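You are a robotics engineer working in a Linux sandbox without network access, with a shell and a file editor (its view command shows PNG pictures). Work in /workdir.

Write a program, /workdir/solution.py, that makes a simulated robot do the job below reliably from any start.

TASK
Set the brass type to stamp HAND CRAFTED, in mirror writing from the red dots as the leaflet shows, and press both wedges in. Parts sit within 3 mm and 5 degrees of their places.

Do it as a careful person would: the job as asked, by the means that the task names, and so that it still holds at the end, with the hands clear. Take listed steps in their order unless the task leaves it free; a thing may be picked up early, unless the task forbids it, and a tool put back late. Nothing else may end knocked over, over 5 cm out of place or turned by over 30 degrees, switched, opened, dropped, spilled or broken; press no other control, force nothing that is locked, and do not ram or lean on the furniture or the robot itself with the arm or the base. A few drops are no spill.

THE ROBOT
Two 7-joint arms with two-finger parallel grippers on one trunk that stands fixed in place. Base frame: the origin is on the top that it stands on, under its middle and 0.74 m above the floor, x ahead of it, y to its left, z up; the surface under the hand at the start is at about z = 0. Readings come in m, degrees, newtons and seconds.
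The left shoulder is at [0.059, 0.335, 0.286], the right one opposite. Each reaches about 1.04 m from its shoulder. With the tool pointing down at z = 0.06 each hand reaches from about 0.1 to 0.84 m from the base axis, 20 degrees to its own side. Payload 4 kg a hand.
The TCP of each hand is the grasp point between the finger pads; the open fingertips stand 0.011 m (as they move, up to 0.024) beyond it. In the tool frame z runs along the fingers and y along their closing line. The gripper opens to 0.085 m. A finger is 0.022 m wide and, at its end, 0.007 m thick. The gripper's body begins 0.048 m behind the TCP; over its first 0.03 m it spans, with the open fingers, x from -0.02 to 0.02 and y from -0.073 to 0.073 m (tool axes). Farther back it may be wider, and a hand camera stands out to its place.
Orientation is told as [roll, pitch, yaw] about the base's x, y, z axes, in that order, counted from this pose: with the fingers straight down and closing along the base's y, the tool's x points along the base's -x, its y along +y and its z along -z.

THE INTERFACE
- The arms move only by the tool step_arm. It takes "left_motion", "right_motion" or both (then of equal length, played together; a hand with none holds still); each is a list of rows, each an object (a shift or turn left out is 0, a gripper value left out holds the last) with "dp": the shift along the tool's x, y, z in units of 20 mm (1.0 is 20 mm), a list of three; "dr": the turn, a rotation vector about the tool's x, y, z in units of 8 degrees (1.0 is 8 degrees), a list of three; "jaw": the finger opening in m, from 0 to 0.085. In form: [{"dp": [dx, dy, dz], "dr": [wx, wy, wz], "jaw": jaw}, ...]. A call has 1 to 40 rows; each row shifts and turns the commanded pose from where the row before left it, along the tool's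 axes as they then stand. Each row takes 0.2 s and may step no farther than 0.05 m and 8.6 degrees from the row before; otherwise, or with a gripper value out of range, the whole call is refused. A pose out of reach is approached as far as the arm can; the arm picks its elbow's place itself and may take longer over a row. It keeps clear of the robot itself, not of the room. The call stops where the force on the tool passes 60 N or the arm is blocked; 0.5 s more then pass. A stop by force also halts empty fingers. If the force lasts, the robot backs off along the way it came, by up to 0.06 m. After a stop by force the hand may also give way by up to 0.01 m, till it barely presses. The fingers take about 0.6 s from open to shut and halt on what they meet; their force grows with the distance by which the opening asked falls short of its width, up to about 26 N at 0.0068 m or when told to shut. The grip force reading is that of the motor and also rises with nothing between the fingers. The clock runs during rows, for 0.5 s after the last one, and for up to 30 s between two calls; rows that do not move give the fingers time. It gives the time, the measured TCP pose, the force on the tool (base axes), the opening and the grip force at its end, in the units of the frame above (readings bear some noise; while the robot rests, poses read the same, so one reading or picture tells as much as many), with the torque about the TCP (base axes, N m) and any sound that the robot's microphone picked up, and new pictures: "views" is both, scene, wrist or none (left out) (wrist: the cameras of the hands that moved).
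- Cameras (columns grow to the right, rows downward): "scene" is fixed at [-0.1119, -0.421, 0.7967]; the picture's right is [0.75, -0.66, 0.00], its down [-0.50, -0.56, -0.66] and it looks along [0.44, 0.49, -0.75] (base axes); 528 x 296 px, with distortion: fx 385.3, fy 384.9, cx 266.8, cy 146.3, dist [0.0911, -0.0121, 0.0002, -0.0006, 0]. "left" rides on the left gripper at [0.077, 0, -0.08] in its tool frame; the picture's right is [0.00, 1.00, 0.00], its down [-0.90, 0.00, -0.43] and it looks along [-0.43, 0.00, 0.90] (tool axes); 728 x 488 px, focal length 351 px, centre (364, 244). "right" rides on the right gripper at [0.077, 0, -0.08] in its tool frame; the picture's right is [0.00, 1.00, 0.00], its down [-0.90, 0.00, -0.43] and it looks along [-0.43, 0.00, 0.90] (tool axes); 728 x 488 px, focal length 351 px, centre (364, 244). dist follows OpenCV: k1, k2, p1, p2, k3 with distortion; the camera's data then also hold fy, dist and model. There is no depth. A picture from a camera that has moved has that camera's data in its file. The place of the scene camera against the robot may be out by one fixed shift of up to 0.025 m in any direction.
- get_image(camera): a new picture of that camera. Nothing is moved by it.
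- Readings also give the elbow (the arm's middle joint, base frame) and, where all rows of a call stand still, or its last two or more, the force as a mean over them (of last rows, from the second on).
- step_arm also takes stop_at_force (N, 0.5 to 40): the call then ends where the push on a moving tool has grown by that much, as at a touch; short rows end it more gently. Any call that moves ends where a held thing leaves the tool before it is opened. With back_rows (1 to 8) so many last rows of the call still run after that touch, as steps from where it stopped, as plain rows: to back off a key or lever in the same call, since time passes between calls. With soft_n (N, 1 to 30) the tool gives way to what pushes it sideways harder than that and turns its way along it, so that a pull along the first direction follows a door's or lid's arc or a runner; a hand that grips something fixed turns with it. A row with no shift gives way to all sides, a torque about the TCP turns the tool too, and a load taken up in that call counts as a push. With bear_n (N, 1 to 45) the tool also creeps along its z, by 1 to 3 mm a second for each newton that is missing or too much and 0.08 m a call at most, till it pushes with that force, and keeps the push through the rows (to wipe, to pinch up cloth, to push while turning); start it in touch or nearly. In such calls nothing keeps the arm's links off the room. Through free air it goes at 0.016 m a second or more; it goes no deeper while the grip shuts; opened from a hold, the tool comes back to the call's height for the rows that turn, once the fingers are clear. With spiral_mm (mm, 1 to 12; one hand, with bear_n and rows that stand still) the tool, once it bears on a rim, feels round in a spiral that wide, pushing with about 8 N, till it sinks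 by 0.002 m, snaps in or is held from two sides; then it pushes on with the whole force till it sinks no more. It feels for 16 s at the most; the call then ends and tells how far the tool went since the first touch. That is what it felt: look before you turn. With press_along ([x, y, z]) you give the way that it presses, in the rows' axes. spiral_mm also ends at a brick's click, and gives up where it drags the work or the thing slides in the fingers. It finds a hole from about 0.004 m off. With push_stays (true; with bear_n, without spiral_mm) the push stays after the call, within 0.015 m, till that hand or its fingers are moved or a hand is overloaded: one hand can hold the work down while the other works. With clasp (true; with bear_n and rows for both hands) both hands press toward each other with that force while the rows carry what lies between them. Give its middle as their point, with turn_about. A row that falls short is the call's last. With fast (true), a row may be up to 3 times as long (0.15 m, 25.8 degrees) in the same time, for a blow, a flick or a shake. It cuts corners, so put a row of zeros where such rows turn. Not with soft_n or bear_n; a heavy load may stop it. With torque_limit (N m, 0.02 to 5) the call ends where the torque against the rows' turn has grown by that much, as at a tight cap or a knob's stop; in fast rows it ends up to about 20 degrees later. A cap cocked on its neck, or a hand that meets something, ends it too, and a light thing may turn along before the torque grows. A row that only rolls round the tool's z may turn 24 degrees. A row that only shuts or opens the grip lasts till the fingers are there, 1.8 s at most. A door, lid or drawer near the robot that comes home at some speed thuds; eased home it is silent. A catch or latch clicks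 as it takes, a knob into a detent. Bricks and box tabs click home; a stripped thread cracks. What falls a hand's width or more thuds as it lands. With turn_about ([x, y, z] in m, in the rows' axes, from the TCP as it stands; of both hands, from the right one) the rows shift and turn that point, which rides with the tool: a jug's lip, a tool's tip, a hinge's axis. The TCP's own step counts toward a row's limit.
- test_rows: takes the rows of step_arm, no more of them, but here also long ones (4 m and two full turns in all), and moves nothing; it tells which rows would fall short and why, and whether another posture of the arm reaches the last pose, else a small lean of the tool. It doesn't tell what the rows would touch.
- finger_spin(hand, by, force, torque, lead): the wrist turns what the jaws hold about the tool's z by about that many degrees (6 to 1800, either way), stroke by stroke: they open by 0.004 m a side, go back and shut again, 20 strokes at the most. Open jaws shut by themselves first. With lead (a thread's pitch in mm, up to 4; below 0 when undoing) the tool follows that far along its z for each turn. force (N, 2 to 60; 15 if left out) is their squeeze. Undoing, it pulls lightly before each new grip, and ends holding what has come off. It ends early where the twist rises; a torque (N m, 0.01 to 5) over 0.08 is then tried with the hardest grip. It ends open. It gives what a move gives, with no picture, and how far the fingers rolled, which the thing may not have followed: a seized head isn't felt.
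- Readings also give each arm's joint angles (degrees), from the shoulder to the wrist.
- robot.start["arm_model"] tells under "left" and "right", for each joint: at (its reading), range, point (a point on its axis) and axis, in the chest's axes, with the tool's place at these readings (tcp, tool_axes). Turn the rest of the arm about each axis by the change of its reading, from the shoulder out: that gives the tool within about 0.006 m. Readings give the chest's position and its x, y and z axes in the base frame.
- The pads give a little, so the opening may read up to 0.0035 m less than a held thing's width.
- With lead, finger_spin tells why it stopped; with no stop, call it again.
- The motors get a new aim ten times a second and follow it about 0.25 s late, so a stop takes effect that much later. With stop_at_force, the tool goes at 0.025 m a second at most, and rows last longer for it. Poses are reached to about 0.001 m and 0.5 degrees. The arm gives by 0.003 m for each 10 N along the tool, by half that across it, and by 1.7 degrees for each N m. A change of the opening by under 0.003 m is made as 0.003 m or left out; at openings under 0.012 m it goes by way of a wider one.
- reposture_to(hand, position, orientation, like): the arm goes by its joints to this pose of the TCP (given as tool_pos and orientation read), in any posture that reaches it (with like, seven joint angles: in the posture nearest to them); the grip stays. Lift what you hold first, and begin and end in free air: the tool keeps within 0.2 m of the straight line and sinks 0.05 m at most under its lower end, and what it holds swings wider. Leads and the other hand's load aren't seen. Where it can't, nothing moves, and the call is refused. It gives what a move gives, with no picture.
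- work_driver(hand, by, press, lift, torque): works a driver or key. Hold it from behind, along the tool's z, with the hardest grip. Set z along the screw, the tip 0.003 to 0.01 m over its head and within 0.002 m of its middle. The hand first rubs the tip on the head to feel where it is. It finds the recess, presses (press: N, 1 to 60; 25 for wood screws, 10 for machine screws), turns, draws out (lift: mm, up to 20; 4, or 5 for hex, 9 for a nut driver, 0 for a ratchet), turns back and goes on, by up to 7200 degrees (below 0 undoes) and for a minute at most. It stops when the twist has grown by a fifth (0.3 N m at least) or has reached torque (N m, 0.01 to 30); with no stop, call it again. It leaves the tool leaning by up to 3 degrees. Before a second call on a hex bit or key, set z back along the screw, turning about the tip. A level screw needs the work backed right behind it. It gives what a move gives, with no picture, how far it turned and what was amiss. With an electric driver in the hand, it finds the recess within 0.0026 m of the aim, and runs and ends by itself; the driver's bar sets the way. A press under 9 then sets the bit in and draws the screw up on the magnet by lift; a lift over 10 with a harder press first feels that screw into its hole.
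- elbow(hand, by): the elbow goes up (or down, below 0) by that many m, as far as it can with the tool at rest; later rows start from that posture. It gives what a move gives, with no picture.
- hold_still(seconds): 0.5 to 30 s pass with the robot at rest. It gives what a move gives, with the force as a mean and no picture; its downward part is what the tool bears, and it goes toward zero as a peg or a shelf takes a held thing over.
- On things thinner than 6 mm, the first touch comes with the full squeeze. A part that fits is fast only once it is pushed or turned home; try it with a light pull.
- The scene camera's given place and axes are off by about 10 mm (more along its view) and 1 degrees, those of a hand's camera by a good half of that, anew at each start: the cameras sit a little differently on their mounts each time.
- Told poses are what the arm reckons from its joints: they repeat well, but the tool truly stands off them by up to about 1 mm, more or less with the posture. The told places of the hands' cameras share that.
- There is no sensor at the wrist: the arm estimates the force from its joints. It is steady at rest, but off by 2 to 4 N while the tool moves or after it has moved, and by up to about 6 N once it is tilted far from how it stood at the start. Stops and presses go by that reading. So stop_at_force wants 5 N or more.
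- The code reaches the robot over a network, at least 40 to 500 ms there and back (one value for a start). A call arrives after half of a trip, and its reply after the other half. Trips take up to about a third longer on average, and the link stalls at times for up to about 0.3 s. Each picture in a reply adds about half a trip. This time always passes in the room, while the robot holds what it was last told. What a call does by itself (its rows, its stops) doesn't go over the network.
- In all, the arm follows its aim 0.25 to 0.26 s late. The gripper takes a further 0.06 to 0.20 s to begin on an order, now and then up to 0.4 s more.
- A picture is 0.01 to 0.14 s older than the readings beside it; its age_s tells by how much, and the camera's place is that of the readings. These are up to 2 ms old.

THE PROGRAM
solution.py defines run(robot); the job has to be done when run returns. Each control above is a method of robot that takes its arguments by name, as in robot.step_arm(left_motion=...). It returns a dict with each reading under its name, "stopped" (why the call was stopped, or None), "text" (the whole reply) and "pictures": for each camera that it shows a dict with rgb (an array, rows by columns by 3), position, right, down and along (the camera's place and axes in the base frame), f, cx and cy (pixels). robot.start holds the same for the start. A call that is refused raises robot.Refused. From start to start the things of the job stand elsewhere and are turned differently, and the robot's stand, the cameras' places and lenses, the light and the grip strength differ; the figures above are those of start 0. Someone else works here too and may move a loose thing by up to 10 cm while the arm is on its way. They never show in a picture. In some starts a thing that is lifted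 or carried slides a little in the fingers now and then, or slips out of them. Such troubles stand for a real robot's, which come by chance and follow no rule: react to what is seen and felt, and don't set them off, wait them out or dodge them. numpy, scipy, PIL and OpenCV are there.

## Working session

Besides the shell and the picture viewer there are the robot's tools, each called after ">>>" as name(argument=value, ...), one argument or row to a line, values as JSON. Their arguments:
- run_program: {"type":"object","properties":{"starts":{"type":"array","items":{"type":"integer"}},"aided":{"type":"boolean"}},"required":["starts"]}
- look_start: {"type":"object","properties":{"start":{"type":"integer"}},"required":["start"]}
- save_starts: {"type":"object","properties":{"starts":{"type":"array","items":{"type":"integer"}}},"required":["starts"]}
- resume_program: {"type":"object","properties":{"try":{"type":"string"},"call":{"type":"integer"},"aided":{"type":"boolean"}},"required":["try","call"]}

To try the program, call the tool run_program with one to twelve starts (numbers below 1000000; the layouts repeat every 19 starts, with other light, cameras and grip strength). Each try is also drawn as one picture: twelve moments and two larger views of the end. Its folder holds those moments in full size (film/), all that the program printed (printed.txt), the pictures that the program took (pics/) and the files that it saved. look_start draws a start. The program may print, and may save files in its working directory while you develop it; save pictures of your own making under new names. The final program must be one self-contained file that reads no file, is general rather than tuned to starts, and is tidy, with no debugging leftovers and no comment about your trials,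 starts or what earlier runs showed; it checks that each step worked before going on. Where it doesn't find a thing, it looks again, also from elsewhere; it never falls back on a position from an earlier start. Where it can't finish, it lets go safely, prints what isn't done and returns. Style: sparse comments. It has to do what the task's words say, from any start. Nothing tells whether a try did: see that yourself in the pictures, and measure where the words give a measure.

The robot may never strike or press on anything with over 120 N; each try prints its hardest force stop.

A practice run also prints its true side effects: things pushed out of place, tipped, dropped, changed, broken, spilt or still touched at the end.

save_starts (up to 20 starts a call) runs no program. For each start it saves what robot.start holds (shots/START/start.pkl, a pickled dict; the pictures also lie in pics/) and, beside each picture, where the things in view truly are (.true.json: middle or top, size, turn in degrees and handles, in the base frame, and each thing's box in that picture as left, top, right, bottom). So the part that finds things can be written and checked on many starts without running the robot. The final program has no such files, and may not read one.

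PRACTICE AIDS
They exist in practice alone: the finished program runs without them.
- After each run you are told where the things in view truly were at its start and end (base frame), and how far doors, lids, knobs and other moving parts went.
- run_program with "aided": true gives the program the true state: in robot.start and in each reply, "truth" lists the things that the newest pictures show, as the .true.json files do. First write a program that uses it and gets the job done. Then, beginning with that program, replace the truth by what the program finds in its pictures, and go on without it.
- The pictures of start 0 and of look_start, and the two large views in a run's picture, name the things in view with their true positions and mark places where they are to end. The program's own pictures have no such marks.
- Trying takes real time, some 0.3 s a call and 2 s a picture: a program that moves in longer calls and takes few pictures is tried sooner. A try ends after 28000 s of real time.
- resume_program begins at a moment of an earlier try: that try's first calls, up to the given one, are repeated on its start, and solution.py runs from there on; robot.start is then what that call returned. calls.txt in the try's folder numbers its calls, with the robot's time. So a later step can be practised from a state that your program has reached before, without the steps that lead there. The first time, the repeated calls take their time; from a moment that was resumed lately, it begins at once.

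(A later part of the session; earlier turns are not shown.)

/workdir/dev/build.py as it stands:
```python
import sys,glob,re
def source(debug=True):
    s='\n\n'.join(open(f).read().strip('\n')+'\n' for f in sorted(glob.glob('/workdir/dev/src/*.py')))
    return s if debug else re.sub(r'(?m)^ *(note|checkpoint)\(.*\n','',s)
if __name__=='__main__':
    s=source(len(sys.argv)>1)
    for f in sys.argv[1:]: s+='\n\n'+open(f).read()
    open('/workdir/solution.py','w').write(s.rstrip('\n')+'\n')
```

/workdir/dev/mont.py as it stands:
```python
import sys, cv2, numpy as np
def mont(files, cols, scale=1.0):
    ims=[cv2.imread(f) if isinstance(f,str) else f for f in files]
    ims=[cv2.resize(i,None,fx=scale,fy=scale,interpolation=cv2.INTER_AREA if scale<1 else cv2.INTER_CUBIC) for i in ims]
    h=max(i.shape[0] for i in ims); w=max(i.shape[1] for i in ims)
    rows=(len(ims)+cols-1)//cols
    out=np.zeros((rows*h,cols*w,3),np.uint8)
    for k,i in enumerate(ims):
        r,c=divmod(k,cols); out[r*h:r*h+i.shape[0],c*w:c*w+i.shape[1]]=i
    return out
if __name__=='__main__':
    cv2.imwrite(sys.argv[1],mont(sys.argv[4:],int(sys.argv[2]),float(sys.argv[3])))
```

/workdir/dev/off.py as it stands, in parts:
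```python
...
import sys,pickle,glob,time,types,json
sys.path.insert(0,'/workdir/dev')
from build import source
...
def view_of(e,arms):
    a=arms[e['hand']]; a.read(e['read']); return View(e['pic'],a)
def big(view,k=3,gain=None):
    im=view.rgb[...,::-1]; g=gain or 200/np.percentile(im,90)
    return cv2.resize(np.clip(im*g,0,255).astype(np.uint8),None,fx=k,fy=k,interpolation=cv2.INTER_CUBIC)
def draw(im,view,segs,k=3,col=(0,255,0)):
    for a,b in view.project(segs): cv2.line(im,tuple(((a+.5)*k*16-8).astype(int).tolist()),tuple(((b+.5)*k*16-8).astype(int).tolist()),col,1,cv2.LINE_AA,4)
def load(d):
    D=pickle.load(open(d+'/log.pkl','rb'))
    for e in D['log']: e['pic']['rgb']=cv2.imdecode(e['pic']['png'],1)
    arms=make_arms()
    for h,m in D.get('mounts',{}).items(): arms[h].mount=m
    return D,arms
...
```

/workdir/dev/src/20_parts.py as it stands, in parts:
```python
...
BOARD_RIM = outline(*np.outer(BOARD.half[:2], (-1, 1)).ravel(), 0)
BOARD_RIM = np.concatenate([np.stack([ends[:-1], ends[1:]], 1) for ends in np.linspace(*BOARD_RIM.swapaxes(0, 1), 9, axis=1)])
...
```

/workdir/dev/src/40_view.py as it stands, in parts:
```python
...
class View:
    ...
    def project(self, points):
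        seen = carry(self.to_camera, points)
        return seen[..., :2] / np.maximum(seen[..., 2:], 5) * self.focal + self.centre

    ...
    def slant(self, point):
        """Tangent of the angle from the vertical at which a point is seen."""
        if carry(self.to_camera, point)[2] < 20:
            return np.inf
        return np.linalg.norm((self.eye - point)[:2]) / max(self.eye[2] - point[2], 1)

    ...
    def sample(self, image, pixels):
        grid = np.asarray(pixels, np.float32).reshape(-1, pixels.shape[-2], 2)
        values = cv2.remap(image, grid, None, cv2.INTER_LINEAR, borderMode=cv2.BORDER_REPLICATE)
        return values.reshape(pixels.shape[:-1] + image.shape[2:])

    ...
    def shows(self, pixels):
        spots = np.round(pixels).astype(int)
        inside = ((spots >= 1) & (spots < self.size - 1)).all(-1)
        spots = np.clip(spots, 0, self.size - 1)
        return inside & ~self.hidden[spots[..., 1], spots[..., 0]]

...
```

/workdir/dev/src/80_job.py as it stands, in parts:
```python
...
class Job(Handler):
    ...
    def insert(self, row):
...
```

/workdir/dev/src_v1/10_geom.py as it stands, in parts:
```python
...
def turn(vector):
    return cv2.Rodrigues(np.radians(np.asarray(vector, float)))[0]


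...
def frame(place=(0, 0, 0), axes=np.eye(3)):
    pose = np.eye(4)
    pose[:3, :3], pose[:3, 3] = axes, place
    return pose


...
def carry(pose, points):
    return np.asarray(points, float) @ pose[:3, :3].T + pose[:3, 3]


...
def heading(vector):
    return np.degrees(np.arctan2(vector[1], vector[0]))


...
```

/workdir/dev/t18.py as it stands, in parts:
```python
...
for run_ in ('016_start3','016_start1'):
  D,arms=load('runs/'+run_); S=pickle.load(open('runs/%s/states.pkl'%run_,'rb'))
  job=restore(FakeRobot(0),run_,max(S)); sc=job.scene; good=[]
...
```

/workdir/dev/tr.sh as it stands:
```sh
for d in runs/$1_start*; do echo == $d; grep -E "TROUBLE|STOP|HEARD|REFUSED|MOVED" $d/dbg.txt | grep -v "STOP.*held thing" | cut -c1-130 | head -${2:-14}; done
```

View /workdir/runs/017_start13/film.png

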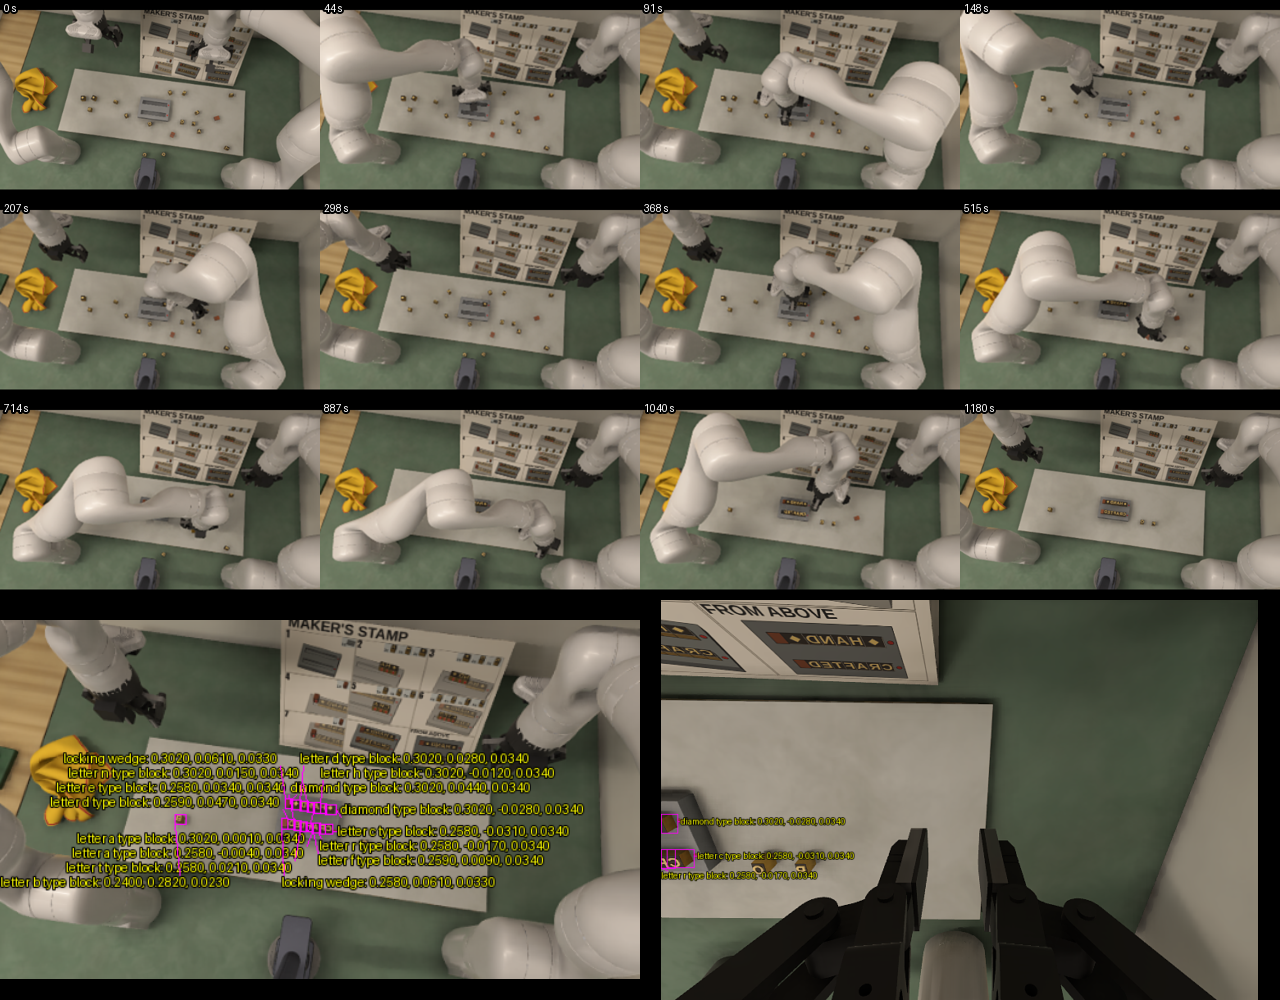

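```bash
cd /workdir && awk '$1>=158 && $1<=200' runs/017_start6/dbg.txt | cut -c1-150; sed -n 165,172p runs/017_start6/trace.txt | cut -c1-170;  grep -B3 -A4 REFUSED runs/017_start6/trace.txt | cut -c1-220
```

```text
158 slid -0.5 [1.1 3.4 1.5]
162 holder [ 0.2 -0.1  0. ] 0.78
162 set * 0.99 [-0.2 -0.3  0. ] 0.3
162 ---- t 322.5 [6, 0] 0 cpu 14
165 study wedge [429.9 -24.4  18. ] [-0.9  0.4  0. ] fit 0.77 0.59
165 inspected wedge ('wedge', array([429.9, -24.4,  18. ]), array([-0.9,  0.4,  0. ]), 0.77)
170 TROUBLE the wedge was not where it had been seen
170 ---- t 341.6 [6, 0] 0 cpu 17
177 study wedge [372.2 -35.8  18. ] [-1.   0.1  0. ] fit 0.75 0.60
177 inspected wedge ('wedge', array([372.2, -35.8,  18. ]), array([-1. ,  0.1,  0. ]), 0.75)
188 ---- t 384.7 [6, 0] 0 cpu 25
191 study wedge [400.1 -55.2  18. ] [-0.8  0.5  0. ] fit 0.72 0.57
191 inspected wedge ('wedge', array([400.1, -55.2,  18. ]), array([-0.8,  0.5,  0. ]), 0.72)
196 REFUSED it found no way there; nothing moved
196 REFUSED it found no way there; nothing moved
165 327.7 step l [430.5 -21.3  91.9] [   0  -15 -102] q [ 36  38   1  98 -22  40 -96] o 40.0 F [0 1 0]   
166 334.7 repo l [429.9 -23.9  88. ] [  0   0 158] q [ 43  41  -2  90   1  49 -23] o 40.0 F [ 0 -1  1]   
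167 336.0 step l [429.8 -24.3  88.2] [  0   0 158] q [ 43  41  -2  90   1  49 -23] o 28.0 F [ 0 -1  1]   
168 338.9 step l [430.  -24.5  37.8] [  0   0 158] q [ 43  46  -1  92   1  43 -23] o 28.0 F [ 0 -1  0]   
169 340.3 step l [430.  -24.5  37.9] [  0   0 158] q [ 43  46  -1  92   1  43 -23] o 0.0 F [ 0 -1  0]   
170 341.6 step l [430.  -24.5  37.9] [  0   0 158] q [ 43  46  -1  92   1  43 -23] o 28.0 F [ 0 -1  0]   
171 342.9 step l [429.5 -24.3  85.8] [  0   0 158] q [ 43  41  -2  90   1  49 -23] o 28.0 F [-1  0  0]   
172 345.4 repo l [439.8 -33.6 181.4] [  0   0 135] q [43 35 -1 81  1 64  1] o 28.0 F [0 0 0]   
194 402.2 step l [387.  -47.2  40.3] [  0 -28 -32] q [  38   42  -25  122  -70  -28 -127] o 28.0 F [1 0 0]   
195 403.3 step l [386.9 -47.3  40.4] [  0 -28 -32] q [  38   42  -25  122  -70  -28 -127] o 16.0 F [ 0 -1  0] | locking  [-3. -0. 27.] t90  
196 404.6 step l [386.9 -46.9  90.8] [  0 -28 -32] q [  39   34  -23  121  -90  -23 -108] o 16.0 F [ 0 -2 -2] | locking  [-3. -1. 28.] t90  
REFUSED reposture_to {'hand': 'left', 'position': [0.403, -0.079, 0.088], 'orientation': [-0.0, 62.0, 135.792], 'like': [55.674, 52.977, 0.0, 140.338, -10.447, -75.059, -2.706]} it found no way there; nothing moved
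REFUSED reposture_to {'hand': 'left', 'position': [0.462, 0.009, 0.076], 'orientation': [45.916, 15.646, -118.661], 'like': [47.387, 43.489, -11.3, 130.669, -50.023, -49.03, -55.353]} it found no way there; nothing moved
197 409.1 repo l [432.    5.7  71.2] [ 34 -15 -82] q [ 45  39 -15 126 -70 -35 -83] o 16.0 F [ 1 -1 -2] | locking  [-4. -1. 27.] t81  
198 411.7 repo l [461.6   8.8  75.4] [  46   16 -118] q [ 48  44 -11 131 -50 -49 -56] o 16.0 F [ 2 -3 -1] | locking  [-3. -0. 28.] t57  
199 415.7 repo l [403.2 -79.4  87.3] [  0  62 136] q [ 56  53   0 140 -11 -75  -3] o 16.0 F [ 2 -1 -2] | locking  [-3.  1. 27.] t0  
200 416.8 step l [402.5 -79.1  58. ] [  0  62 136] q [ 56  59   0 139 -11 -80  -4] o 16.0 F [ 2 -2 -1] | locking  [-2.  1. 28.] t0  
```

>>> run_program(
  starts=[21,24,27,28,31],
  aided=true,
)

```text
start 21: the program ran to its end; ended at 846 s after 443 calls; force stops 0; side effects: none; picture: runs/018_start21/film.png
truly, at the start (base frame, m): diamond type block middle [0.447, 0.239, 0.023], turned -13.0 degrees; letter h type block middle [0.425, -0.185, 0.023], turned -148.0 degrees; letter a type block middle [0.413, 0.007, 0.023], turned -38.0 degrees; letter n type block middle [0.217, -0.077, 0.008], turned -86.0 degrees; letter d type block middle [0.304, 0.086, 0.023], turned 18.0 degrees; diamond type block middle [0.39, 0.267, 0.023], turned 27.0 degrees; letter c type block middle [0.373, 0.229, 0.023], turned 46.0 degrees; letter r type block middle [0.45, -0.218, 0.023], turned 90.0 degrees; letter a type block middle [0.383, 0.056, 0.023], turned -117.0 degrees; letter f type block middle [0.213, -0.263, 0.011], turned -64.0 degrees; letter t type block middle [0.445, -0.331, 0.023], turned 97.0 degrees; letter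 e type block middle [0.293, -0.084, 0.023], turned -121.0 degrees; letter d type block middle [0.302, -0.203, 0.023], turned 126.0 degrees; locking wedge middle [0.39, -0.236, 0.018], turned -38.0 degrees; locking wedge middle [0.295, -0.255, 0.018], turned -103.0 degrees; letter b type block middle [0.34, 0.182, 0.023], turned -90.0 degrees
truly, at the end (base frame, m): diamond type block middle [0.402, -0.128, 0.034], turned -90.0 degrees; letter h type block middle [0.402, -0.112, 0.034], turned -90.0 degrees; letter a type block middle [0.402, -0.099, 0.034], turned -90.0 degrees; letter n type block middle [0.402, -0.085, 0.034], turned -90.0 degrees; letter d type block middle [0.359, -0.053, 0.034], turned -90.0 degrees; diamond type block middle [0.402, -0.056, 0.034], turned -90.0 degrees; letter c type block middle [0.358, -0.131, 0.034], turned -90.0 degrees; letter r type block middle [0.358, -0.117, 0.034], turned -90.0 degrees; letter a type block middle [0.358, -0.104, 0.034], turned -90.0 degrees; letter f type block middle [0.358, -0.091, 0.034], turned -90.0 degrees; letter t type block middle [0.359, -0.079, 0.034], turned -90.0 degrees; letter e type block middle [0.358, -0.066, 0.034], turned -90.0 degrees; letter d type block middle [0.403, -0.072, 0.034], turned -90.0 degrees; locking wedge middle [0.402, -0.039, 0.033], turned -90.0 degrees; locking wedge middle [0.358, -0.039, 0.033], turned -89.0 degrees; letter p type block middle [0.34, -0.256, 0.023], turned -90.0 degrees
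Both rows are set and wedged.

start 24: the program ran to its end; ended at 921 s after 466 calls; force stops 0; side effects: none; picture: runs/018_start24/film.png
truly, at the start (base frame, m): diamond type block middle [0.241, 0.228, 0.023], turned 103.0 degrees; letter h type block middle [0.294, -0.272, 0.023], turned 82.0 degrees; letter a type block middle [0.273, 0.191, 0.023], turned 14.0 degrees; letter n type block middle [0.353, -0.195, 0.023], turned 69.0 degrees; letter d type block middle [0.283, -0.115, 0.023], turned 30.0 degrees; diamond type block middle [0.445, 0.315, 0.023], turned -29.0 degrees; letter c type block middle [0.38, 0.272, 0.023], turned 8.0 degrees; letter r type block middle [0.266, -0.217, 0.023], turned -116.0 degrees; letter a type block middle [0.429, -0.09, 0.023], turned 13.0 degrees; letter f type block middle [0.374, 0.104, 0.023], turned -19.0 degrees; letter t type block middle [0.204, 0.001, 0.011], turned 28.0 degrees; letter e type block middle [0.226, -0.094, 0.011], turned 5.0 degrees; letter d type block middle [0.221, 0.045, 0.007], turned 104.0 degrees; locking wedge middle [0.205, 0.157, 0.006], turned -139.0 degrees; locking wedge middle [0.399, -0.088, 0.018], turned 2.0 degrees; letter b type block middle [0.34, 0.282, 0.023], turned -90.0 degrees
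truly, at the end (base frame, m): diamond type block middle [0.402, -0.028, 0.034], turned 90.0 degrees; letter h type block middle [0.402, -0.012, 0.034], turned 90.0 degrees; letter a type block middle [0.358, -0.003, 0.034], turned -90.0 degrees; letter n type block middle [0.403, 0.015, 0.034], turned 90.0 degrees; letter d type block middle [0.402, 0.028, 0.034], turned -90.0 degrees; diamond type block middle [0.402, 0.044, 0.034], turned -90.0 degrees; letter c type block middle [0.359, -0.031, 0.034], turned -90.0 degrees; letter r type block middle [0.358, -0.017, 0.034], turned -90.0 degrees; letter a type block middle [0.403, 0.001, 0.034], turned -90.0 degrees; letter f type block middle [0.358, 0.009, 0.034], turned -90.0 degrees; letter t type block middle [0.359, 0.022, 0.034], turned -90.0 degrees; letter e type block middle [0.359, 0.034, 0.034], turned -90.0 degrees; letter d type block middle [0.358, 0.047, 0.034], turned -90.0 degrees; locking wedge middle [0.358, 0.061, 0.033], turned -90.0 degrees; locking wedge middle [0.402, 0.061, 0.033], turned 90.0 degrees; letter b type block middle [0.34, 0.282, 0.023], turned -90.0 degrees
Both rows are set and wedged.

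start 27: the program ran to its end; ended at 1470 s after 599 calls; force stops 0; side effects: none; picture: runs/018_start27/film.png
truly, at the start (base frame, m): diamond type block middle [0.307, 0.406, 0.023], turned 50.0 degrees; letter h type block middle [0.249, -0.067, 0.023], turned 54.0 degrees; letter a type block middle [0.174, 0.192, 0.011], turned -64.0 degrees; letter n type block middle [0.198, -0.188, 0.023], turned -142.0 degrees; letter d type block middle [0.304, 0.201, 0.023], turned 165.0 degrees; diamond type block middle [0.332, 0.342, 0.023], turned 142.0 degrees; letter c type block middle [0.176, 0.241, 0.007], turned 25.0 degrees; letter r type block middle [0.176, 0.014, 0.011], turned 42.0 degrees; letter a type block middle [0.169, 0.129, 0.007], turned 85.0 degrees; letter f type block middle [0.223, -0.031, 0.023], turned 105.0 degrees; letter t type block middle [0.339, -0.106, 0.023], turned -93.0 degrees; letter e type block middle [0.163, 0.057, 0.011], turned -15.0 degrees; letter d type block middle [0.226, 0.034, 0.023], turned -98.0 degrees; locking wedge middle [0.331, -0.219, 0.018], turned 173.0 degrees; locking wedge middle [0.206, 0.204, 0.018], turned 166.0 degrees; type leaflet middle [0.586, 0.077, 0.133], turned -91.0 degrees
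truly, at the end (base frame, m): diamond type block middle [0.352, 0.094, 0.034], turned -90.0 degrees; letter h type block middle [0.352, 0.038, 0.034], turned 90.0 degrees; letter a type block middle [0.352, 0.051, 0.034], turned -90.0 degrees; letter n type block middle [0.352, 0.065, 0.034], turned -90.0 degrees; letter d type block middle [0.304, 0.201, 0.023], turned 165.0 degrees; diamond type block middle [0.352, 0.022, 0.034], turned 90.0 degrees; letter c type block middle [0.176, 0.242, 0.007], turned -154.0 degrees; letter r type block middle [0.176, 0.014, 0.011], turned 42.0 degrees; letter a type block middle [0.422, 0.105, 0.023], turned -70.0 degrees; letter f type block middle [0.223, -0.031, 0.023], turned 105.0 degrees; letter t type block middle [0.339, -0.106, 0.023], turned -93.0 degrees; letter e type block middle [0.163, 0.057, 0.011], turned -15.0 degrees; letter d type block middle [0.352, 0.078, 0.034], turned -90.0 degrees; locking wedge middle [0.331, -0.219, 0.018], turned 173.0 degrees; locking wedge middle [0.352, 0.111, 0.033], turned -89.0 degrees; letter b type block middle [0.29, 0.332, 0.023], turned -90.0 degrees
row CRAFTED is not set and wedged: the fingers met something on the way to the block

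start 28: the program ran to its end; ended at 1257 s after 604 calls; force stops 0; side effects: none; picture: runs/018_start28/film.png
truly, at the start (base frame, m): diamond type block middle [0.235, 0.158, 0.023], turned 30.0 degrees; letter h type block middle [0.264, -0.315, 0.023], turned -118.0 degrees; letter a type block middle [0.177, -0.09, 0.023], turned 145.0 degrees; letter n type block middle [0.111, -0.148, 0.011], turned 13.0 degrees; letter d type block middle [0.34, 0.108, 0.023], turned 5.0 degrees; diamond type block middle [0.289, 0.272, 0.023], turned -17.0 degrees; letter c type block middle [0.329, 0.281, 0.023], turned -64.0 degrees; letter r type block middle [0.15, -0.197, 0.023], turned 12.0 degrees; letter a type block middle [0.27, 0.138, 0.023], turned -24.0 degrees; letter f type block middle [0.124, -0.066, 0.011], turned -46.0 degrees; letter t type block middle [0.388, -0.297, 0.023], turned -101.0 degrees; letter e type block middle [0.197, 0.092, 0.023], turned 179.0 degrees; letter d type block middle [0.168, 0.053, 0.023], turned 138.0 degrees; locking wedge middle [0.194, -0.246, 0.018], turned -2.0 degrees; type leaflet middle [0.562, -0.03, 0.133], turned -95.0 degrees; type holder middle [0.28, -0.035, 0.022], turned -90.0 degrees
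truly, at the end (base frame, m): diamond type block middle [0.302, -0.078, 0.034], turned -90.0 degrees; letter h type block middle [0.302, -0.062, 0.034], turned 90.0 degrees; letter a type block middle [0.302, -0.049, 0.034], turned -90.0 degrees; letter n type block middle [0.302, -0.035, 0.034], turned 90.0 degrees; letter d type block middle [0.302, -0.022, 0.034], turned -90.0 degrees; diamond type block middle [0.302, -0.006, 0.034], turned -90.0 degrees; letter c type block middle [0.258, -0.081, 0.034], turned -90.0 degrees; letter r type block middle [0.258, -0.067, 0.034], turned -90.0 degrees; letter a type block middle [0.258, -0.053, 0.034], turned -90.0 degrees; letter f type block middle [0.258, -0.041, 0.034], turned -90.0 degrees; letter t type block middle [0.258, -0.028, 0.034], turned -90.0 degrees; letter e type block middle [0.258, -0.016, 0.034], turned -90.0 degrees; letter d type block middle [0.258, -0.003, 0.034], turned -90.0 degrees; locking wedge middle [0.302, 0.011, 0.033], turned 89.0 degrees; locking wedge middle [0.258, 0.011, 0.033], turned 90.0 degrees; letter b type block middle [0.24, 0.232, 0.023], turned -90.0 degrees
Both rows are set and wedged.

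start 31: the program ran to its end; ended at 849 s after 378 calls; force stops 0; side effects: none; picture: runs/018_start31/film.png
truly, at the start (base frame, m): diamond type block middle [0.242, 0.218, 0.023], turned 120.0 degrees; letter h type block middle [0.178, -0.131, 0.006], turned -2.0 degrees; letter a type block middle [0.237, 0.125, 0.023], turned -42.0 degrees; letter n type block middle [0.421, -0.28, 0.023], turned 100.0 degrees; letter d type block middle [0.166, -0.099, 0.011], turned -46.0 degrees; diamond type block middle [0.337, 0.279, 0.023], turned 170.0 degrees; letter c type block middle [0.397, 0.311, 0.023], turned -130.0 degrees; letter r type block middle [0.212, -0.076, 0.023], turned 99.0 degrees; letter a type block middle [0.416, 0.122, 0.023], turned -155.0 degrees; letter f type block middle [0.234, -0.246, 0.023], turned -147.0 degrees; letter t type block middle [0.37, -0.323, 0.023], turned -155.0 degrees; letter e type block middle [0.166, 0.03, 0.011], turned 126.0 degrees; letter d type block middle [0.203, -0.188, 0.023], turned 30.0 degrees; locking wedge middle [0.176, -0.037, 0.006], turned -174.0 degrees; locking wedge middle [0.228, -0.323, 0.018], turned -96.0 degrees; type leaflet middle [0.587, -0.051, 0.133], turned -90.0 degrees
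truly, at the end (base frame, m): diamond type block middle [0.352, -0.078, 0.034], turned 90.0 degrees; letter h type block middle [0.178, -0.131, 0.006], turned -2.0 degrees; letter a type block middle [0.237, 0.125, 0.023], turned -42.0 degrees; letter n type block middle [0.421, -0.28, 0.023], turned 100.0 degrees; letter d type block middle [0.166, -0.099, 0.011], turned -46.0 degrees; diamond type block middle [0.337, 0.279, 0.023], turned 170.0 degrees; letter c type block middle [0.397, 0.311, 0.023], turned -130.0 degrees; letter r type block middle [0.212, -0.076, 0.023], turned 99.0 degrees; letter a type block middle [0.416, 0.122, 0.023], turned -155.0 degrees; letter f type block middle [0.234, -0.246, 0.023], turned -147.0 degrees; letter t type block middle [0.37, -0.323, 0.023], turned -155.0 degrees; letter e type block middle [0.166, 0.03, 0.011], turned 126.0 degrees; letter d type block middle [0.26, -0.151, 0.023], turned 34.0 degrees; locking wedge middle [0.176, -0.037, 0.006], turned -174.0 degrees; locking wedge middle [0.228, -0.323, 0.018], turned -96.0 degrees; letter b type block middle [0.29, 0.232, 0.023], turned -90.0 degrees
row *HAND* is not set and wedged: the fingers met something on the way to the block
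row CRAFTED is not set and wedged: the fingers met something on the way to the block
```

```bash
cd /workdir; sh dev/tr.sh 018 6; for s in 27 31; do n=$(grep -m1 "fingers met" runs/018_start$s/dbg.txt | cut -d' ' -f1); echo; awk -v n=$n '$1>=n-8 && $1<=n+24' runs/018_start$s/dbg.txt | cut -c1-150;  awk -v n=$n '$1>=n-3 && $1<=n+13' runs/018_start$s/trace.txt | cut -c1-200; done
```

```text
== runs/018_start21
== runs/018_start24
== runs/018_start27
87 TROUBLE the fingers met something on the way to the letter A
324 TROUBLE the fingers met something on the way to the block
339 TROUBLE the fingers met something on the way to the block
371 TROUBLE the fingers met something on the way to the block
421 TROUBLE the fingers met something on the way to the block
472 TROUBLE the fingers met something on the way to the block
== runs/018_start28
132 TROUBLE stopped (left hand): the held thing left the tool; the commanded pose is now the measured one
287 TROUBLE the letter R was not where it had been seen
302 TROUBLE stopped (left hand): the held thing left the tool; the commanded pose is now the measured one
435 TROUBLE the block slipped
513 REFUSED it found no way there; nothing moved
515 TROUBLE stopped (left hand): the held thing left the tool; the commanded pose is now the measured one
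== runs/018_start31
119 TROUBLE the fingers met something on the way to the block
344 TROUBLE the fingers met something on the way to the block

80 holder [0.4 0.  0. ] 0.8
80 set H 0.99 [-0.2 -0.4  0. ] 0.1
80 ---- t 179.9 [2, 0] 0 cpu 9
84 inspected A ('A', array([174.4, 192.1,  11. ]), array([0., 0., 1.]), 0.99)
87 TROUBLE the fingers met something on the way to the letter A
87 ---- t 201.3 [2, 0] 0 cpu 10
94 inspected A ('A', array([174.6, 192.2,  11. ]), array([0., 0., 1.]), 0.99)
101 grip A [ 0.9 -0.6  0. ] 0.85
101 holder [-0.2  0.3  0. ] 0.85
103 down 0.5 [-1.7 -1.7  4.7]
105 slid -0.3 [-2.6  2.9 -0.9]
109 holder [-0.1  0.1  0. ] 0.91
109 set A 0.98 [0.2 0.3 0. ] 0.2
109 ---- t 237.8 [3, 0] 0 cpu 12
84 194.6 step r [175.1 189.7  84. ] [  0   0 116] q [  78   43    2   86   -1   51 -140] o 39.6 F [-3  1  0]   
85 196.5 step r [172.7 195.7  99. ] [  0   0 116] q [  79   43    2   84   -2   54 -141] o 39.6 F [-2 -1  1]   
86 197.7 step r [172.9 195.6  99. ] [  0   0 116] q [  79   43    2   84   -2   54 -141] o 22.9 F [-2 -1  1]   
87 201.3 step r [170.9 196.4  39. ] [  0   0 116] q [  79   48    2   86   -2   46 -140] o 22.4 F [-4  0  2]   
88 202.9 step r [172.9 195.7  85.7] [  0   0 116] q [  79   44    2   85   -2   52 -140] o 22.9 F [-2 -1  0]   
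89 205.3 repo r [177.6 179.2 181.3] [  0   0 105] q [  77   35    1   81    0   64 -152] o 22.9 F [-1  0  0]   
90 206.7 step r [177.7 179.3 180.9] [  0   0 105] q [  77   35    1   81    0   64 -152] o 85.1 F [-1  0  0]   
91 207.7 step r [177.7 179.3 181. ] [  0   0 105] q [  77   35    1   81    0   64 -152] o 85.1 F [-1  0  0]   
92 210.7 repo r [174.9 190.8  83.8] [  0   0 117] q [  76   44   -2   86    2   51 -142] o 85.1 F [-1  1  0]   
93 212.3 step r [174.8 191.   84.2] [  0   0 117] q [  76   43   -2   86    2   51 -142] o 40.5 F [-1  1  1]   
94 213.3 step r [174.8 191.   84.2] [  0   0 117] q [  76   43   -2   86    2   51 -142] o 40.5 F [-1  1  0]   
95 215.2 step r [172.5 197.3  99.4] [  0   0 116] q [  77   43   -2   84    1   54 -143] o 40.5 F [-1  0  0]   
96 216.6 step r [172.6 197.2  99.3] [  0   0 116] q [  77   43   -2   84    1   53 -143] o 23.5 F [-1  0  0]   
97 220.1 step r [172.2 196.6  37.4] [  0   0 116] q [  77   48   -1   86    1   45 -142] o 23.5 F [-1  0  0]   
98 221.4 step r [172.3 196.8  37.8] [  0   0 116] q [  77   48   -1   86    1   45 -143] o 16.1 F [-1  0  1] | letter a [ 5.  1. 27.] t0  
99 223.0 step r [172.2 197.4  99.5] [  0   0 116] q [  78   43   -1   84    1   54 -142] o 16.1 F [-1  0  1] | letter a [ 5.  0. 26.] t0  
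100 225.6 repo r [353.1  61.2  99.1] [ 0  0 90] q [  54   37    1   95   -1   48 -142] o 16.1 F [-1  1  1] | letter a [ 5.  0. 26.] t0  

114 study brass [ 179.6 -130.9    6.2] [1. 0. 0.] fit 0.69 0.65
116 inspected H ('brass', array([ 175.7, -128. ,    6.2]), array([0., 1., 0.]), 0)
119 TROUBLE the fingers met something on the way to the block
119 ---- t 251.8 [1, 0] 0 cpu 23
116 242.4 step l [ 214.2 -154.2   84.4] [  0   0 146] q [ 72  41   0  91   0  48 -39] o 39.6 F [-2 -1  0]   
117 247.5 repo l [ 175.4 -130.    88.2] [ 0  0 90] q [76 37  1 98  0 44 14] o 39.6 F [-1  0  0]   
118 248.5 step l [ 175.4 -130.    88.1] [ 0  0 90] q [76 37  1 98  0 44 14] o 27.6 F [-1  0  0]   
119 251.8 step l [ 176.2 -129.2   35.2] [ 0  0 90] q [ 76  42   1 101   0  37  14] o 27.6 F [0 3 0]  stopped in row 4 (left hand): the force on the tool changed by as much as was asked; the c 
120 253.0 step l [ 176.1 -129.8   85.7] [ 0  0 90] q [76 37  0 99  0 44 14] o 27.6 F [-1  1  0]   
121 255.7 repo l [ 182.6 -139.7  181.6] [  0   0 120] q [ 74  30  -1  90   1  60 -16] o 27.6 F [-2 -1  0]   
122 257.1 step l [ 182.5 -139.6  181.1] [  0   0 120] q [ 74  30  -1  90   1  60 -16] o 85.1 F [-2 -1  0]   
123 257.9 step l [ 182.5 -139.6  181.1] [  0   0 120] q [ 74  30  -1  90   1  60 -16] o 85.1 F [-2 -1  0]   
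124 261.9 repo l [ 309.3 -164.8  180.6] [   0    0 -180] q [ 63  39   0  74   0  67 -63] o 85.1 F [-1  1  0]   
125 262.7 step l [ 309.4 -164.8  180.9] [   0    0 -180] q [ 63  39   0  74   0  67 -63] o 85.1 F [-1  1  0]   
126 265.2 repo l [309.7 -59.4 181.4] [   0    0 -180] q [ 57  28   0  94   0  58 -57] o 85.1 F [-1  0  0]   
127 266.0 step l [309.5 -59.7 181. ] [   0    0 -180] q [ 57  28   0  94   0  58 -57] o 85.1 F [-2  0 -1]   
128 270.7 repo l [380.  330.4 209.7] [   0    0 -180] q [  2   9   2 117   0  54   1] o 85.1 F [-1  0  0]   
129 272.1 repo r [ 308.6 -266.2  180.8] [   0    0 -165] q [  8   4  -6 129   1  47   0] o 40.5 F [1 2 0]   
130 273.3 step r [ 308.8 -266.4  180.7] [   0    0 -165] q [  8   4  -6 129   0  47   0] o 85.1 F [ 2  1 -1]   
131 274.1 step r [ 308.8 -266.4  180.7] [   0    0 -165] q [  8   4  -6 129   0  47   0] o 85.1 F [ 2  2 -1]   
132 278.1 repo r [292.1  58.6 180.4] [  0   0 -75] q [60 27  1 96 -1 57 47] o 85.1 F [1 1 0]   
```

```bash
cd /workdir && awk '$1>=50' runs/018_start31/dbg.txt | cut -c1-130 | head -60; echo; awk '$1>=290 && $1<=380' runs/018_start27/dbg.txt | cut -c1-130; awk '$1>=320 && $1<=325 || $1>=336 && $1<=340' runs/018_start27/trace.txt | cut -c1-150
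```

```text
51 grip * [ 0.7 -0.1 -0. ] 0.95
51 holder [-0.3  0.1  0. ] 0.9
53 down 0.2 [3.5 2.7 3.2]
55 slid -0.1 [0.1 5.  0.1]
59 holder [ 0.3 -0.1  0. ] 0.88
59 set * 0.99 [-0.7 -0.3  0. ] 0.2
59 ---- t 125.1 [1, 0] 0 cpu 6
63 study brass [ 178.2 -130.3    6.2] [-1. -0.  0.] fit 0.72 0.71
69 inspected H None
69 ---- t 150.8 [1, 0] 0 cpu 9
77 inspected H None
77 ---- t 164.3 [1, 0] 0 cpu 11
85 inspected H None
85 ---- t 177.6 [1, 0] 0 cpu 13
93 inspected H None
93 ---- t 191.2 [1, 0] 0 cpu 15
101 inspected H None
101 ---- t 204.4 [1, 0] 0 cpu 17
110 study brass [ 179.8 -130.5    6.2] [1. 0. 0.] fit 0.73 0.72
114 study brass [ 179.6 -130.9    6.2] [1. 0. 0.] fit 0.69 0.65
116 inspected H ('brass', array([ 175.7, -128. ,    6.2]), array([0., 1., 0.]), 0)
119 TROUBLE the fingers met something on the way to the block
119 ---- t 251.8 [1, 0] 0 cpu 23
147 inspected H None
147 ---- t 313.4 [1, 0] 0 cpu 32
155 inspected H None
155 ---- t 327.9 [1, 0] 0 cpu 34
169 study brass [ 178.3 -130.4    6.2] [-1. -0.  0.] fit 0.72 0.71
175 inspected H None
175 ---- t 380.2 [1, 0] 0 cpu 41
183 inspected H None
183 ---- t 399.6 [1, 0] 0 cpu 44
205 inspected H None
205 ---- t 442.6 [1, 0] 0 cpu 51
213 inspected H None
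213 ---- t 458.1 [1, 0] 0 cpu 53
219 inspected H None
219 ---- t 471.9 [1, 0] 0 cpu 55
244 inspected H None
244 ---- t 529.0 [1, 0] 0 cpu 62
252 inspected H None
252 ---- t 543.0 [1, 0] 0 cpu 65
275 inspected H None
275 ---- t 594.4 [1, 0] 0 cpu 71
283 inspected H None
283 ---- t 609.0 [1, 0] 0 cpu 73
292 inspected H None
292 ---- t 630.0 [1, 0] 0 cpu 76
302 inspected H None
302 ---- t 653.2 [1, 0] 0 cpu 78
311 study brass [ 179.6 -130.4    6.2] [1. 0. 0.] fit 0.72 0.72
315 inspected H None
315 ---- t 684.5 [1, 0] 0 cpu 83
321 inspected H None
321 ---- t 700.1 [1, 0] 0 cpu 84
329 study brass [ 180.2 -125.6    9.7] [ 1. -0.  0.] fit 0.69 0.69
339 study brass [ 178.5 -130.3    9.7] [-1. -0.  0.] fit 0.69 0.68
341 inspected H ('brass', array([ 178.7, -136.9,    8. ]), array([ 0., -1.,  0.]), 0)
344 TROUBLE the fingers met something on the way to the block
344 ---- t 759.1 [1, 0] 0 cpu 93

291 study brass [423.2 144.5  18.2] [ 0.3 -0.9  0. ] fit 0.72 0.22
291 inspected C ('brass', array([423.2, 144.5,  18.2]), array([ 0.3, -0.9,  0. ]), 0.72)
307 ---- t 684.0 [7, 0] 1 cpu 56
313 inspected C ('A', array([422.7, 104.5,  23. ]), array([0., 0., 1.]), 0.99)
313 ---- t 696.0 [7, 0] 1 cpu 57
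318 study brass [176.5 241.6   6.2] [0.9 0.4 0. ] fit 0.64 0.14
318 inspected C ('brass', array([176.5, 241.6,   6.2]), array([0.9, 0.4, 0. ]), 0.64)
324 TROUBLE the fingers met something on the way to the block
324 ---- t 723.3 [7, 0] 1 cpu 59
333 study brass [176.5 241.7   6.2] [0.9 0.4 0. ] fit 0.64 0.13
333 inspected C ('brass', array([176.5, 241.7,   6.2]), array([0.9, 0.4, 0. ]), 0.64)
339 TROUBLE the fingers met something on the way to the block
339 ---- t 758.5 [7, 0] 1 cpu 63
346 inspected C None
346 ---- t 775.8 [7, 0] 1 cpu 64
362 study brass [175.9 241.    6.2] [-0.9 -0.4  0. ] fit 0.81 0.81
364 study brass [175.8 241.7   6.2] [-0.9 -0.4  0. ] fit 0.72 0.72
366 study brass [176.6 241.9   6.2] [0.9 0.4 0. ] fit 0.19 -0.11
366 inspected C ('brass', array([176.6, 241.9,   6.2]), array([0.9, 0.4, 0. ]), 0.19)
371 TROUBLE the fingers met something on the way to the block
371 ---- t 850.5 [7, 0] 1 cpu 72
378 inspected C None
378 ---- t 867.5 [7, 0] 1 cpu 73
320 714.3 repo r [ 313.6 -138.9  167.1] [  -2  -21 -162] q [ 28  26  -4 105  -5  68 -11] o 39.6 F [-2 -2  2]   
321 716.5 repo r [ 379.8 -330.7  209.8] [   0    0 -180] q [  0   9   1 117   0  55   1] o 39.6 F [ 0 -1  0]   
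322 718.7 repo l [189.1 247.4  89.7] [   0  -35 -154] q [  0  30  -1 136 -20  48  -9] o 40.0 F [ 0  0 -1]   
323 719.9 step l [189.4 247.5  89.7] [   0  -35 -154] q [  0  30  -1 136 -20  48  -9] o 27.9 F [ 0  0 -1]   
324 723.3 step l [189.1 247.5  37.6] [   0  -35 -154] q [ -1  41  -3 137 -23  37  -5] o 27.9 F [0 1 1]  stopped in row 3 (left hand): the force on the
325 724.8 step l [189.2 247.9  87.7] [   0  -35 -154] q [  0  31  -1 136 -20  47  -9] o 27.9 F [-1 -1 -4]   
336 751.4 repo r [ 380.  -330.2  210. ] [  0   0 180] q [  1   8   1 117   0  54   0] o 39.6 F [0 0 0]   
337 753.5 repo l [188.6 247.2  90.7] [   0  -35 -154] q [  0  30  -1 136 -20  48  -9] o 85.1 F [-1  1 -2]   
338 755.1 step l [188.9 247.5  90.3] [   0  -35 -154] q [  0  30  -1 136 -20  48  -9] o 27.5 F [-1  0 -2]   
339 758.5 step l [189.2 247.7  37.6] [   0  -35 -154] q [ -1  41  -2 136 -23  37  -4] o 27.5 F [-1  0 -1]  stopped in row 3 (left hand): the force on 
340 759.9 step l [188.8 247.8  88. ] [   0  -35 -154] q [  0  31  -1 136 -20  47  -9] o 27.5 F [-1  0 -2]   
```

```bash
cd /workdir && cat > dev/pv.py <<'E'
# usage: pv.py run x y n0 n1 : crops round a place from the logged pictures
import sys; sys.path.insert(0,'/workdir/dev')
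from off import *
run_=sys.argv[1]; P=np.array([float(sys.argv[2]),float(sys.argv[3]),10]); n0,n1=map(int,sys.argv[4:6]); R=int(sys.argv[6]) if len(sys.argv)>6 else 80
D,arms=load('runs/'+run_); S=pickle.load(open('runs/%s/states.pkl'%run_,'rb')); ims=[]
for e in D['log']:
    if n0<=e['n']<=n1:
        st=S[max(k for k in S if k<e['n'])]
        v=view_of(e,arms); c=v.project(P)
        if not v.shows(c[None]).all(): continue
        k=2; im=big(v,k); B=st['scene']['board']
        draw(im,v,carry(B,BOARD_RIM[[v.slant(s)<2 for s in carry(B,BOARD_RIM.mean(1))]]),k)
        im=cv2.getRectSubPix(im,(2*R*k,2*R*k),tuple((c*k).tolist()))
        cv2.putText(im,'%d eye %d %d %d'%(e['n'],*v.eye),(5,20),0,.55,(0,0,255),2); ims.append(im)
print(B[:3,3],heading(B[:,0]),D['holder'][:3,3])
ims=ims[:12]; ims+=[ims[0]*0]*(-len(ims)%4)
cv2.imwrite('m.png',np.vstack([np.hstack(ims[i:i+4]) for i in range(0,len(ims),4)]))
E
python3 dev/pv.py 018_start31 178 -131 60 120; cp m.png m1.png; python3 dev/pv.py 018_start27 176 241 314 370
```

```text
[343.29 -34.36  12.  ] -89.69158757356473 [330.   -35.33  32.  ]
[342.48  65.17  12.  ] -90.90540203747999 [330.54  64.13  32.  ]
```

View /workdir/m1.png

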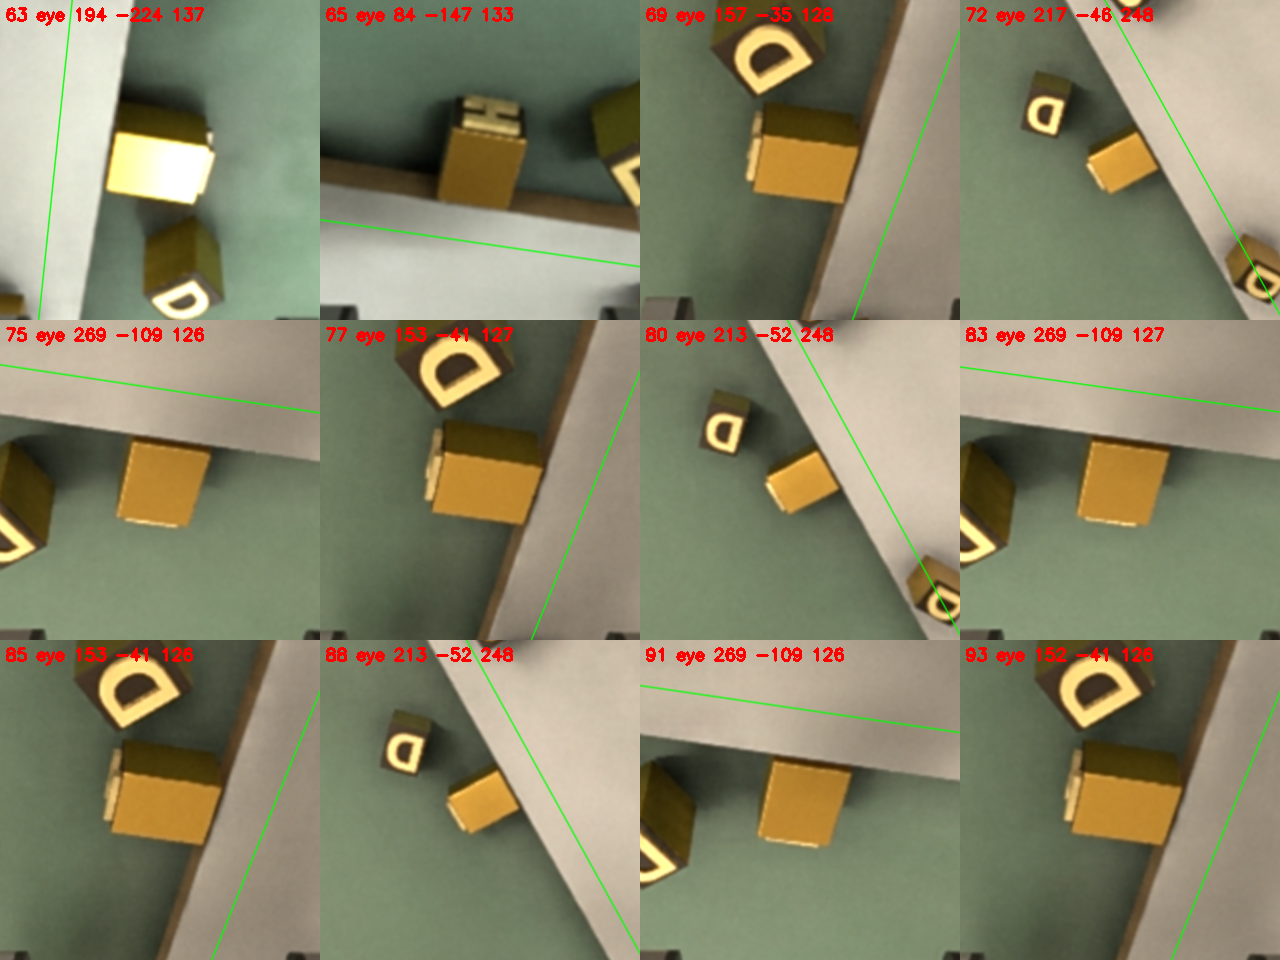

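View /workdir/m.png

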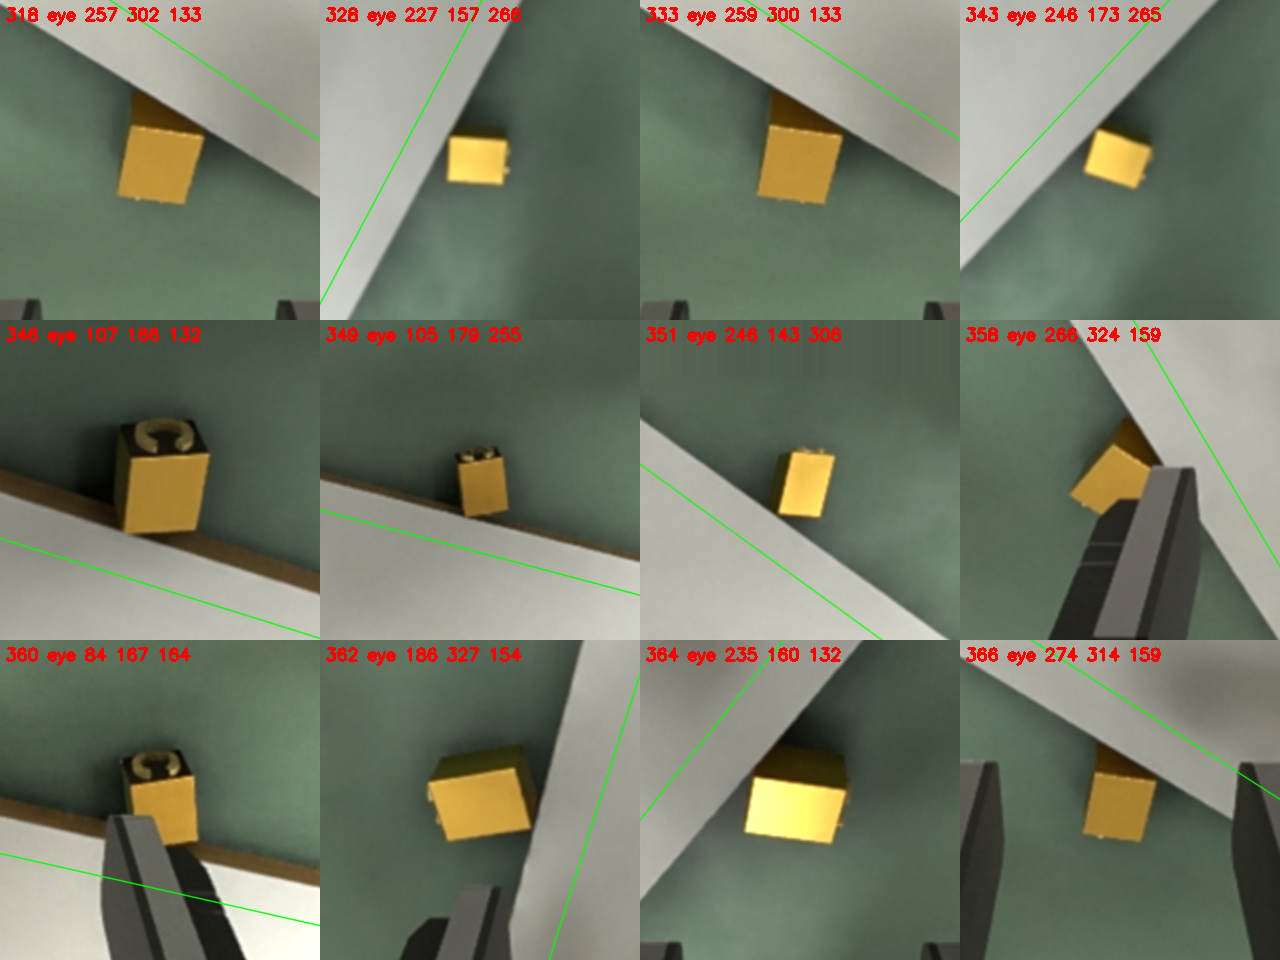

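```bash
cd /workdir && cat > dev/t20.py <<'E'
import sys; sys.path.insert(0,'/workdir/dev')
from off import *
for d in sorted(glob.glob('runs/01[5-9]_*')+glob.glob('runs/02*')):
    run_=d[5:]
    D,arms=load(d); S=pickle.load(open(d+'/states.pkl','rb')); n1=sorted(S)[1]; sc=S[n1]['scene']; H=sc['holder']
    views=[view_of(e,arms) for e in D['log'] if e['n']<=n1 and e['read'][e['hand']+'_tool_pos'][2]>.15]
    out=[]
    B=frame(np.r_[H[:2,3],12],turn(Z*-90))
    # profile of brightness across each side
    for side,(a,b) in enumerate((((-300,-142.5),(300,-142.5)),((-300,142.5),(300,142.5)),((-383.5,-100),(-383.5,100)),((383.5,-100),(383.5,100)))):
        a,b=np.r_[a,0.],np.r_[b,0.]; nrm=(a+b)/np.linalg.norm(a+b); offs=np.arange(-40,40,.5); res=[]
        for v in views:
            for t in np.linspace(0,1,25):
                P=carry(B,a+(b-a)*t+offs[:,None]*nrm); px=v.project(P)
                if v.shows(px).all() and v.slant(P[80])<1.3:
                    g=v.sample(v.rgb,px)[:,2]; g=np.sqrt(g); dd=g[:-4]-g[4:]
                    res.append((t,offs[2+dd.argmax()]))
        res=np.array(res)
        out.append((np.median(res[res[:,0]<.4,1]).round(1),np.median(res[res[:,0]>.6,1]).round(1)) if len(res)>8 else None)
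    print(run_,H[:2,3].round(),'fit',(sc['board'][:2,3]-H[:2,3]).round(1),round(heading(sc['board'][:,0]),1),'edges',out)
E
python3 dev/t20.py 2>&1 | grep -v Warn | cut -c1-170
```

```text
015_start1 [330.  15.] fit [ 0.5 -1.9] -90.0 edges [(-2.5, -3.0), (-2.0, -1.5), (-5.2, -4.5), (-2.5, -2.0)]
015_start2 [380. -85.] fit [-0.8 -0.1] -89.8 edges [(-2.0, -2.5), (-1.5, -1.5), (-2.5, -2.5), (-2.5, -1.2)]
015_start3 [280. 115.] fit [0. 0.] -90.0 edges [None, None, None, None]
016_start1 [330.  15.] fit [ 0.6 -2.1] -90.1 edges [(-3.0, -2.5), (-1.5, -1.5), (-5.0, -4.5), (-1.8, -0.5)]
016_start3 [280.  64.] fit [-0.5  0.1] -90.1 edges [(-2.0, -2.0), (-3.0, -2.5), (-2.5, -2.5), (-2.5, -2.5)]
017_start1 [330.  15.] fit [ 0.5 -2.9] -90.1 edges [(-3.0, -2.5), (-2.0, -1.5), (-5.2, -4.5), (-2.5, -2.0)]
017_start13 [280.  15.] fit [ 0.1 -0.5] -90.2 edges [(-2.5, -2.5), (-2.0, -2.0), (-3.5, -3.0), (-2.5, -2.5)]
017_start6 [380.  65.] fit [-0.1  0.2] -90.0 edges [(-2.0, -2.5), (-2.0, -2.0), (-1.8, -2.5), (-3.0, -2.2)]
018_start21 [380. -85.] fit [-0.8 -0.6] -90.0 edges [(-2.0, -2.0), (-2.0, -3.0), (-3.0, -3.0), (-3.0, -3.0)]
018_start24 [380.  15.] fit [-1.3 -1.8] -89.9 edges [(-2.5, -2.0), (-1.5, -2.0), (-2.5, -2.0), (-1.2, -0.5)]
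018_start27 [330.  65.] fit [12.4  0.1] -90.9 edges [(-2.5, -2.5), (-1.5, -2.0), (-4.5, -3.8), (-2.5, -2.2)]
018_start28 [280. -34.] fit [ 0.7 -0.3] -89.9 edges [(-2.5, -3.0), (-1.5, -1.5), (-4.5, -4.5), (-3.0, -2.5)]
018_start31 [330. -35.] fit [13.3  0.9] -89.7 edges [(-2.5, -2.0), (-1.5, -2.0), (-2.0, -1.8), (-2.8, -3.0)]
```

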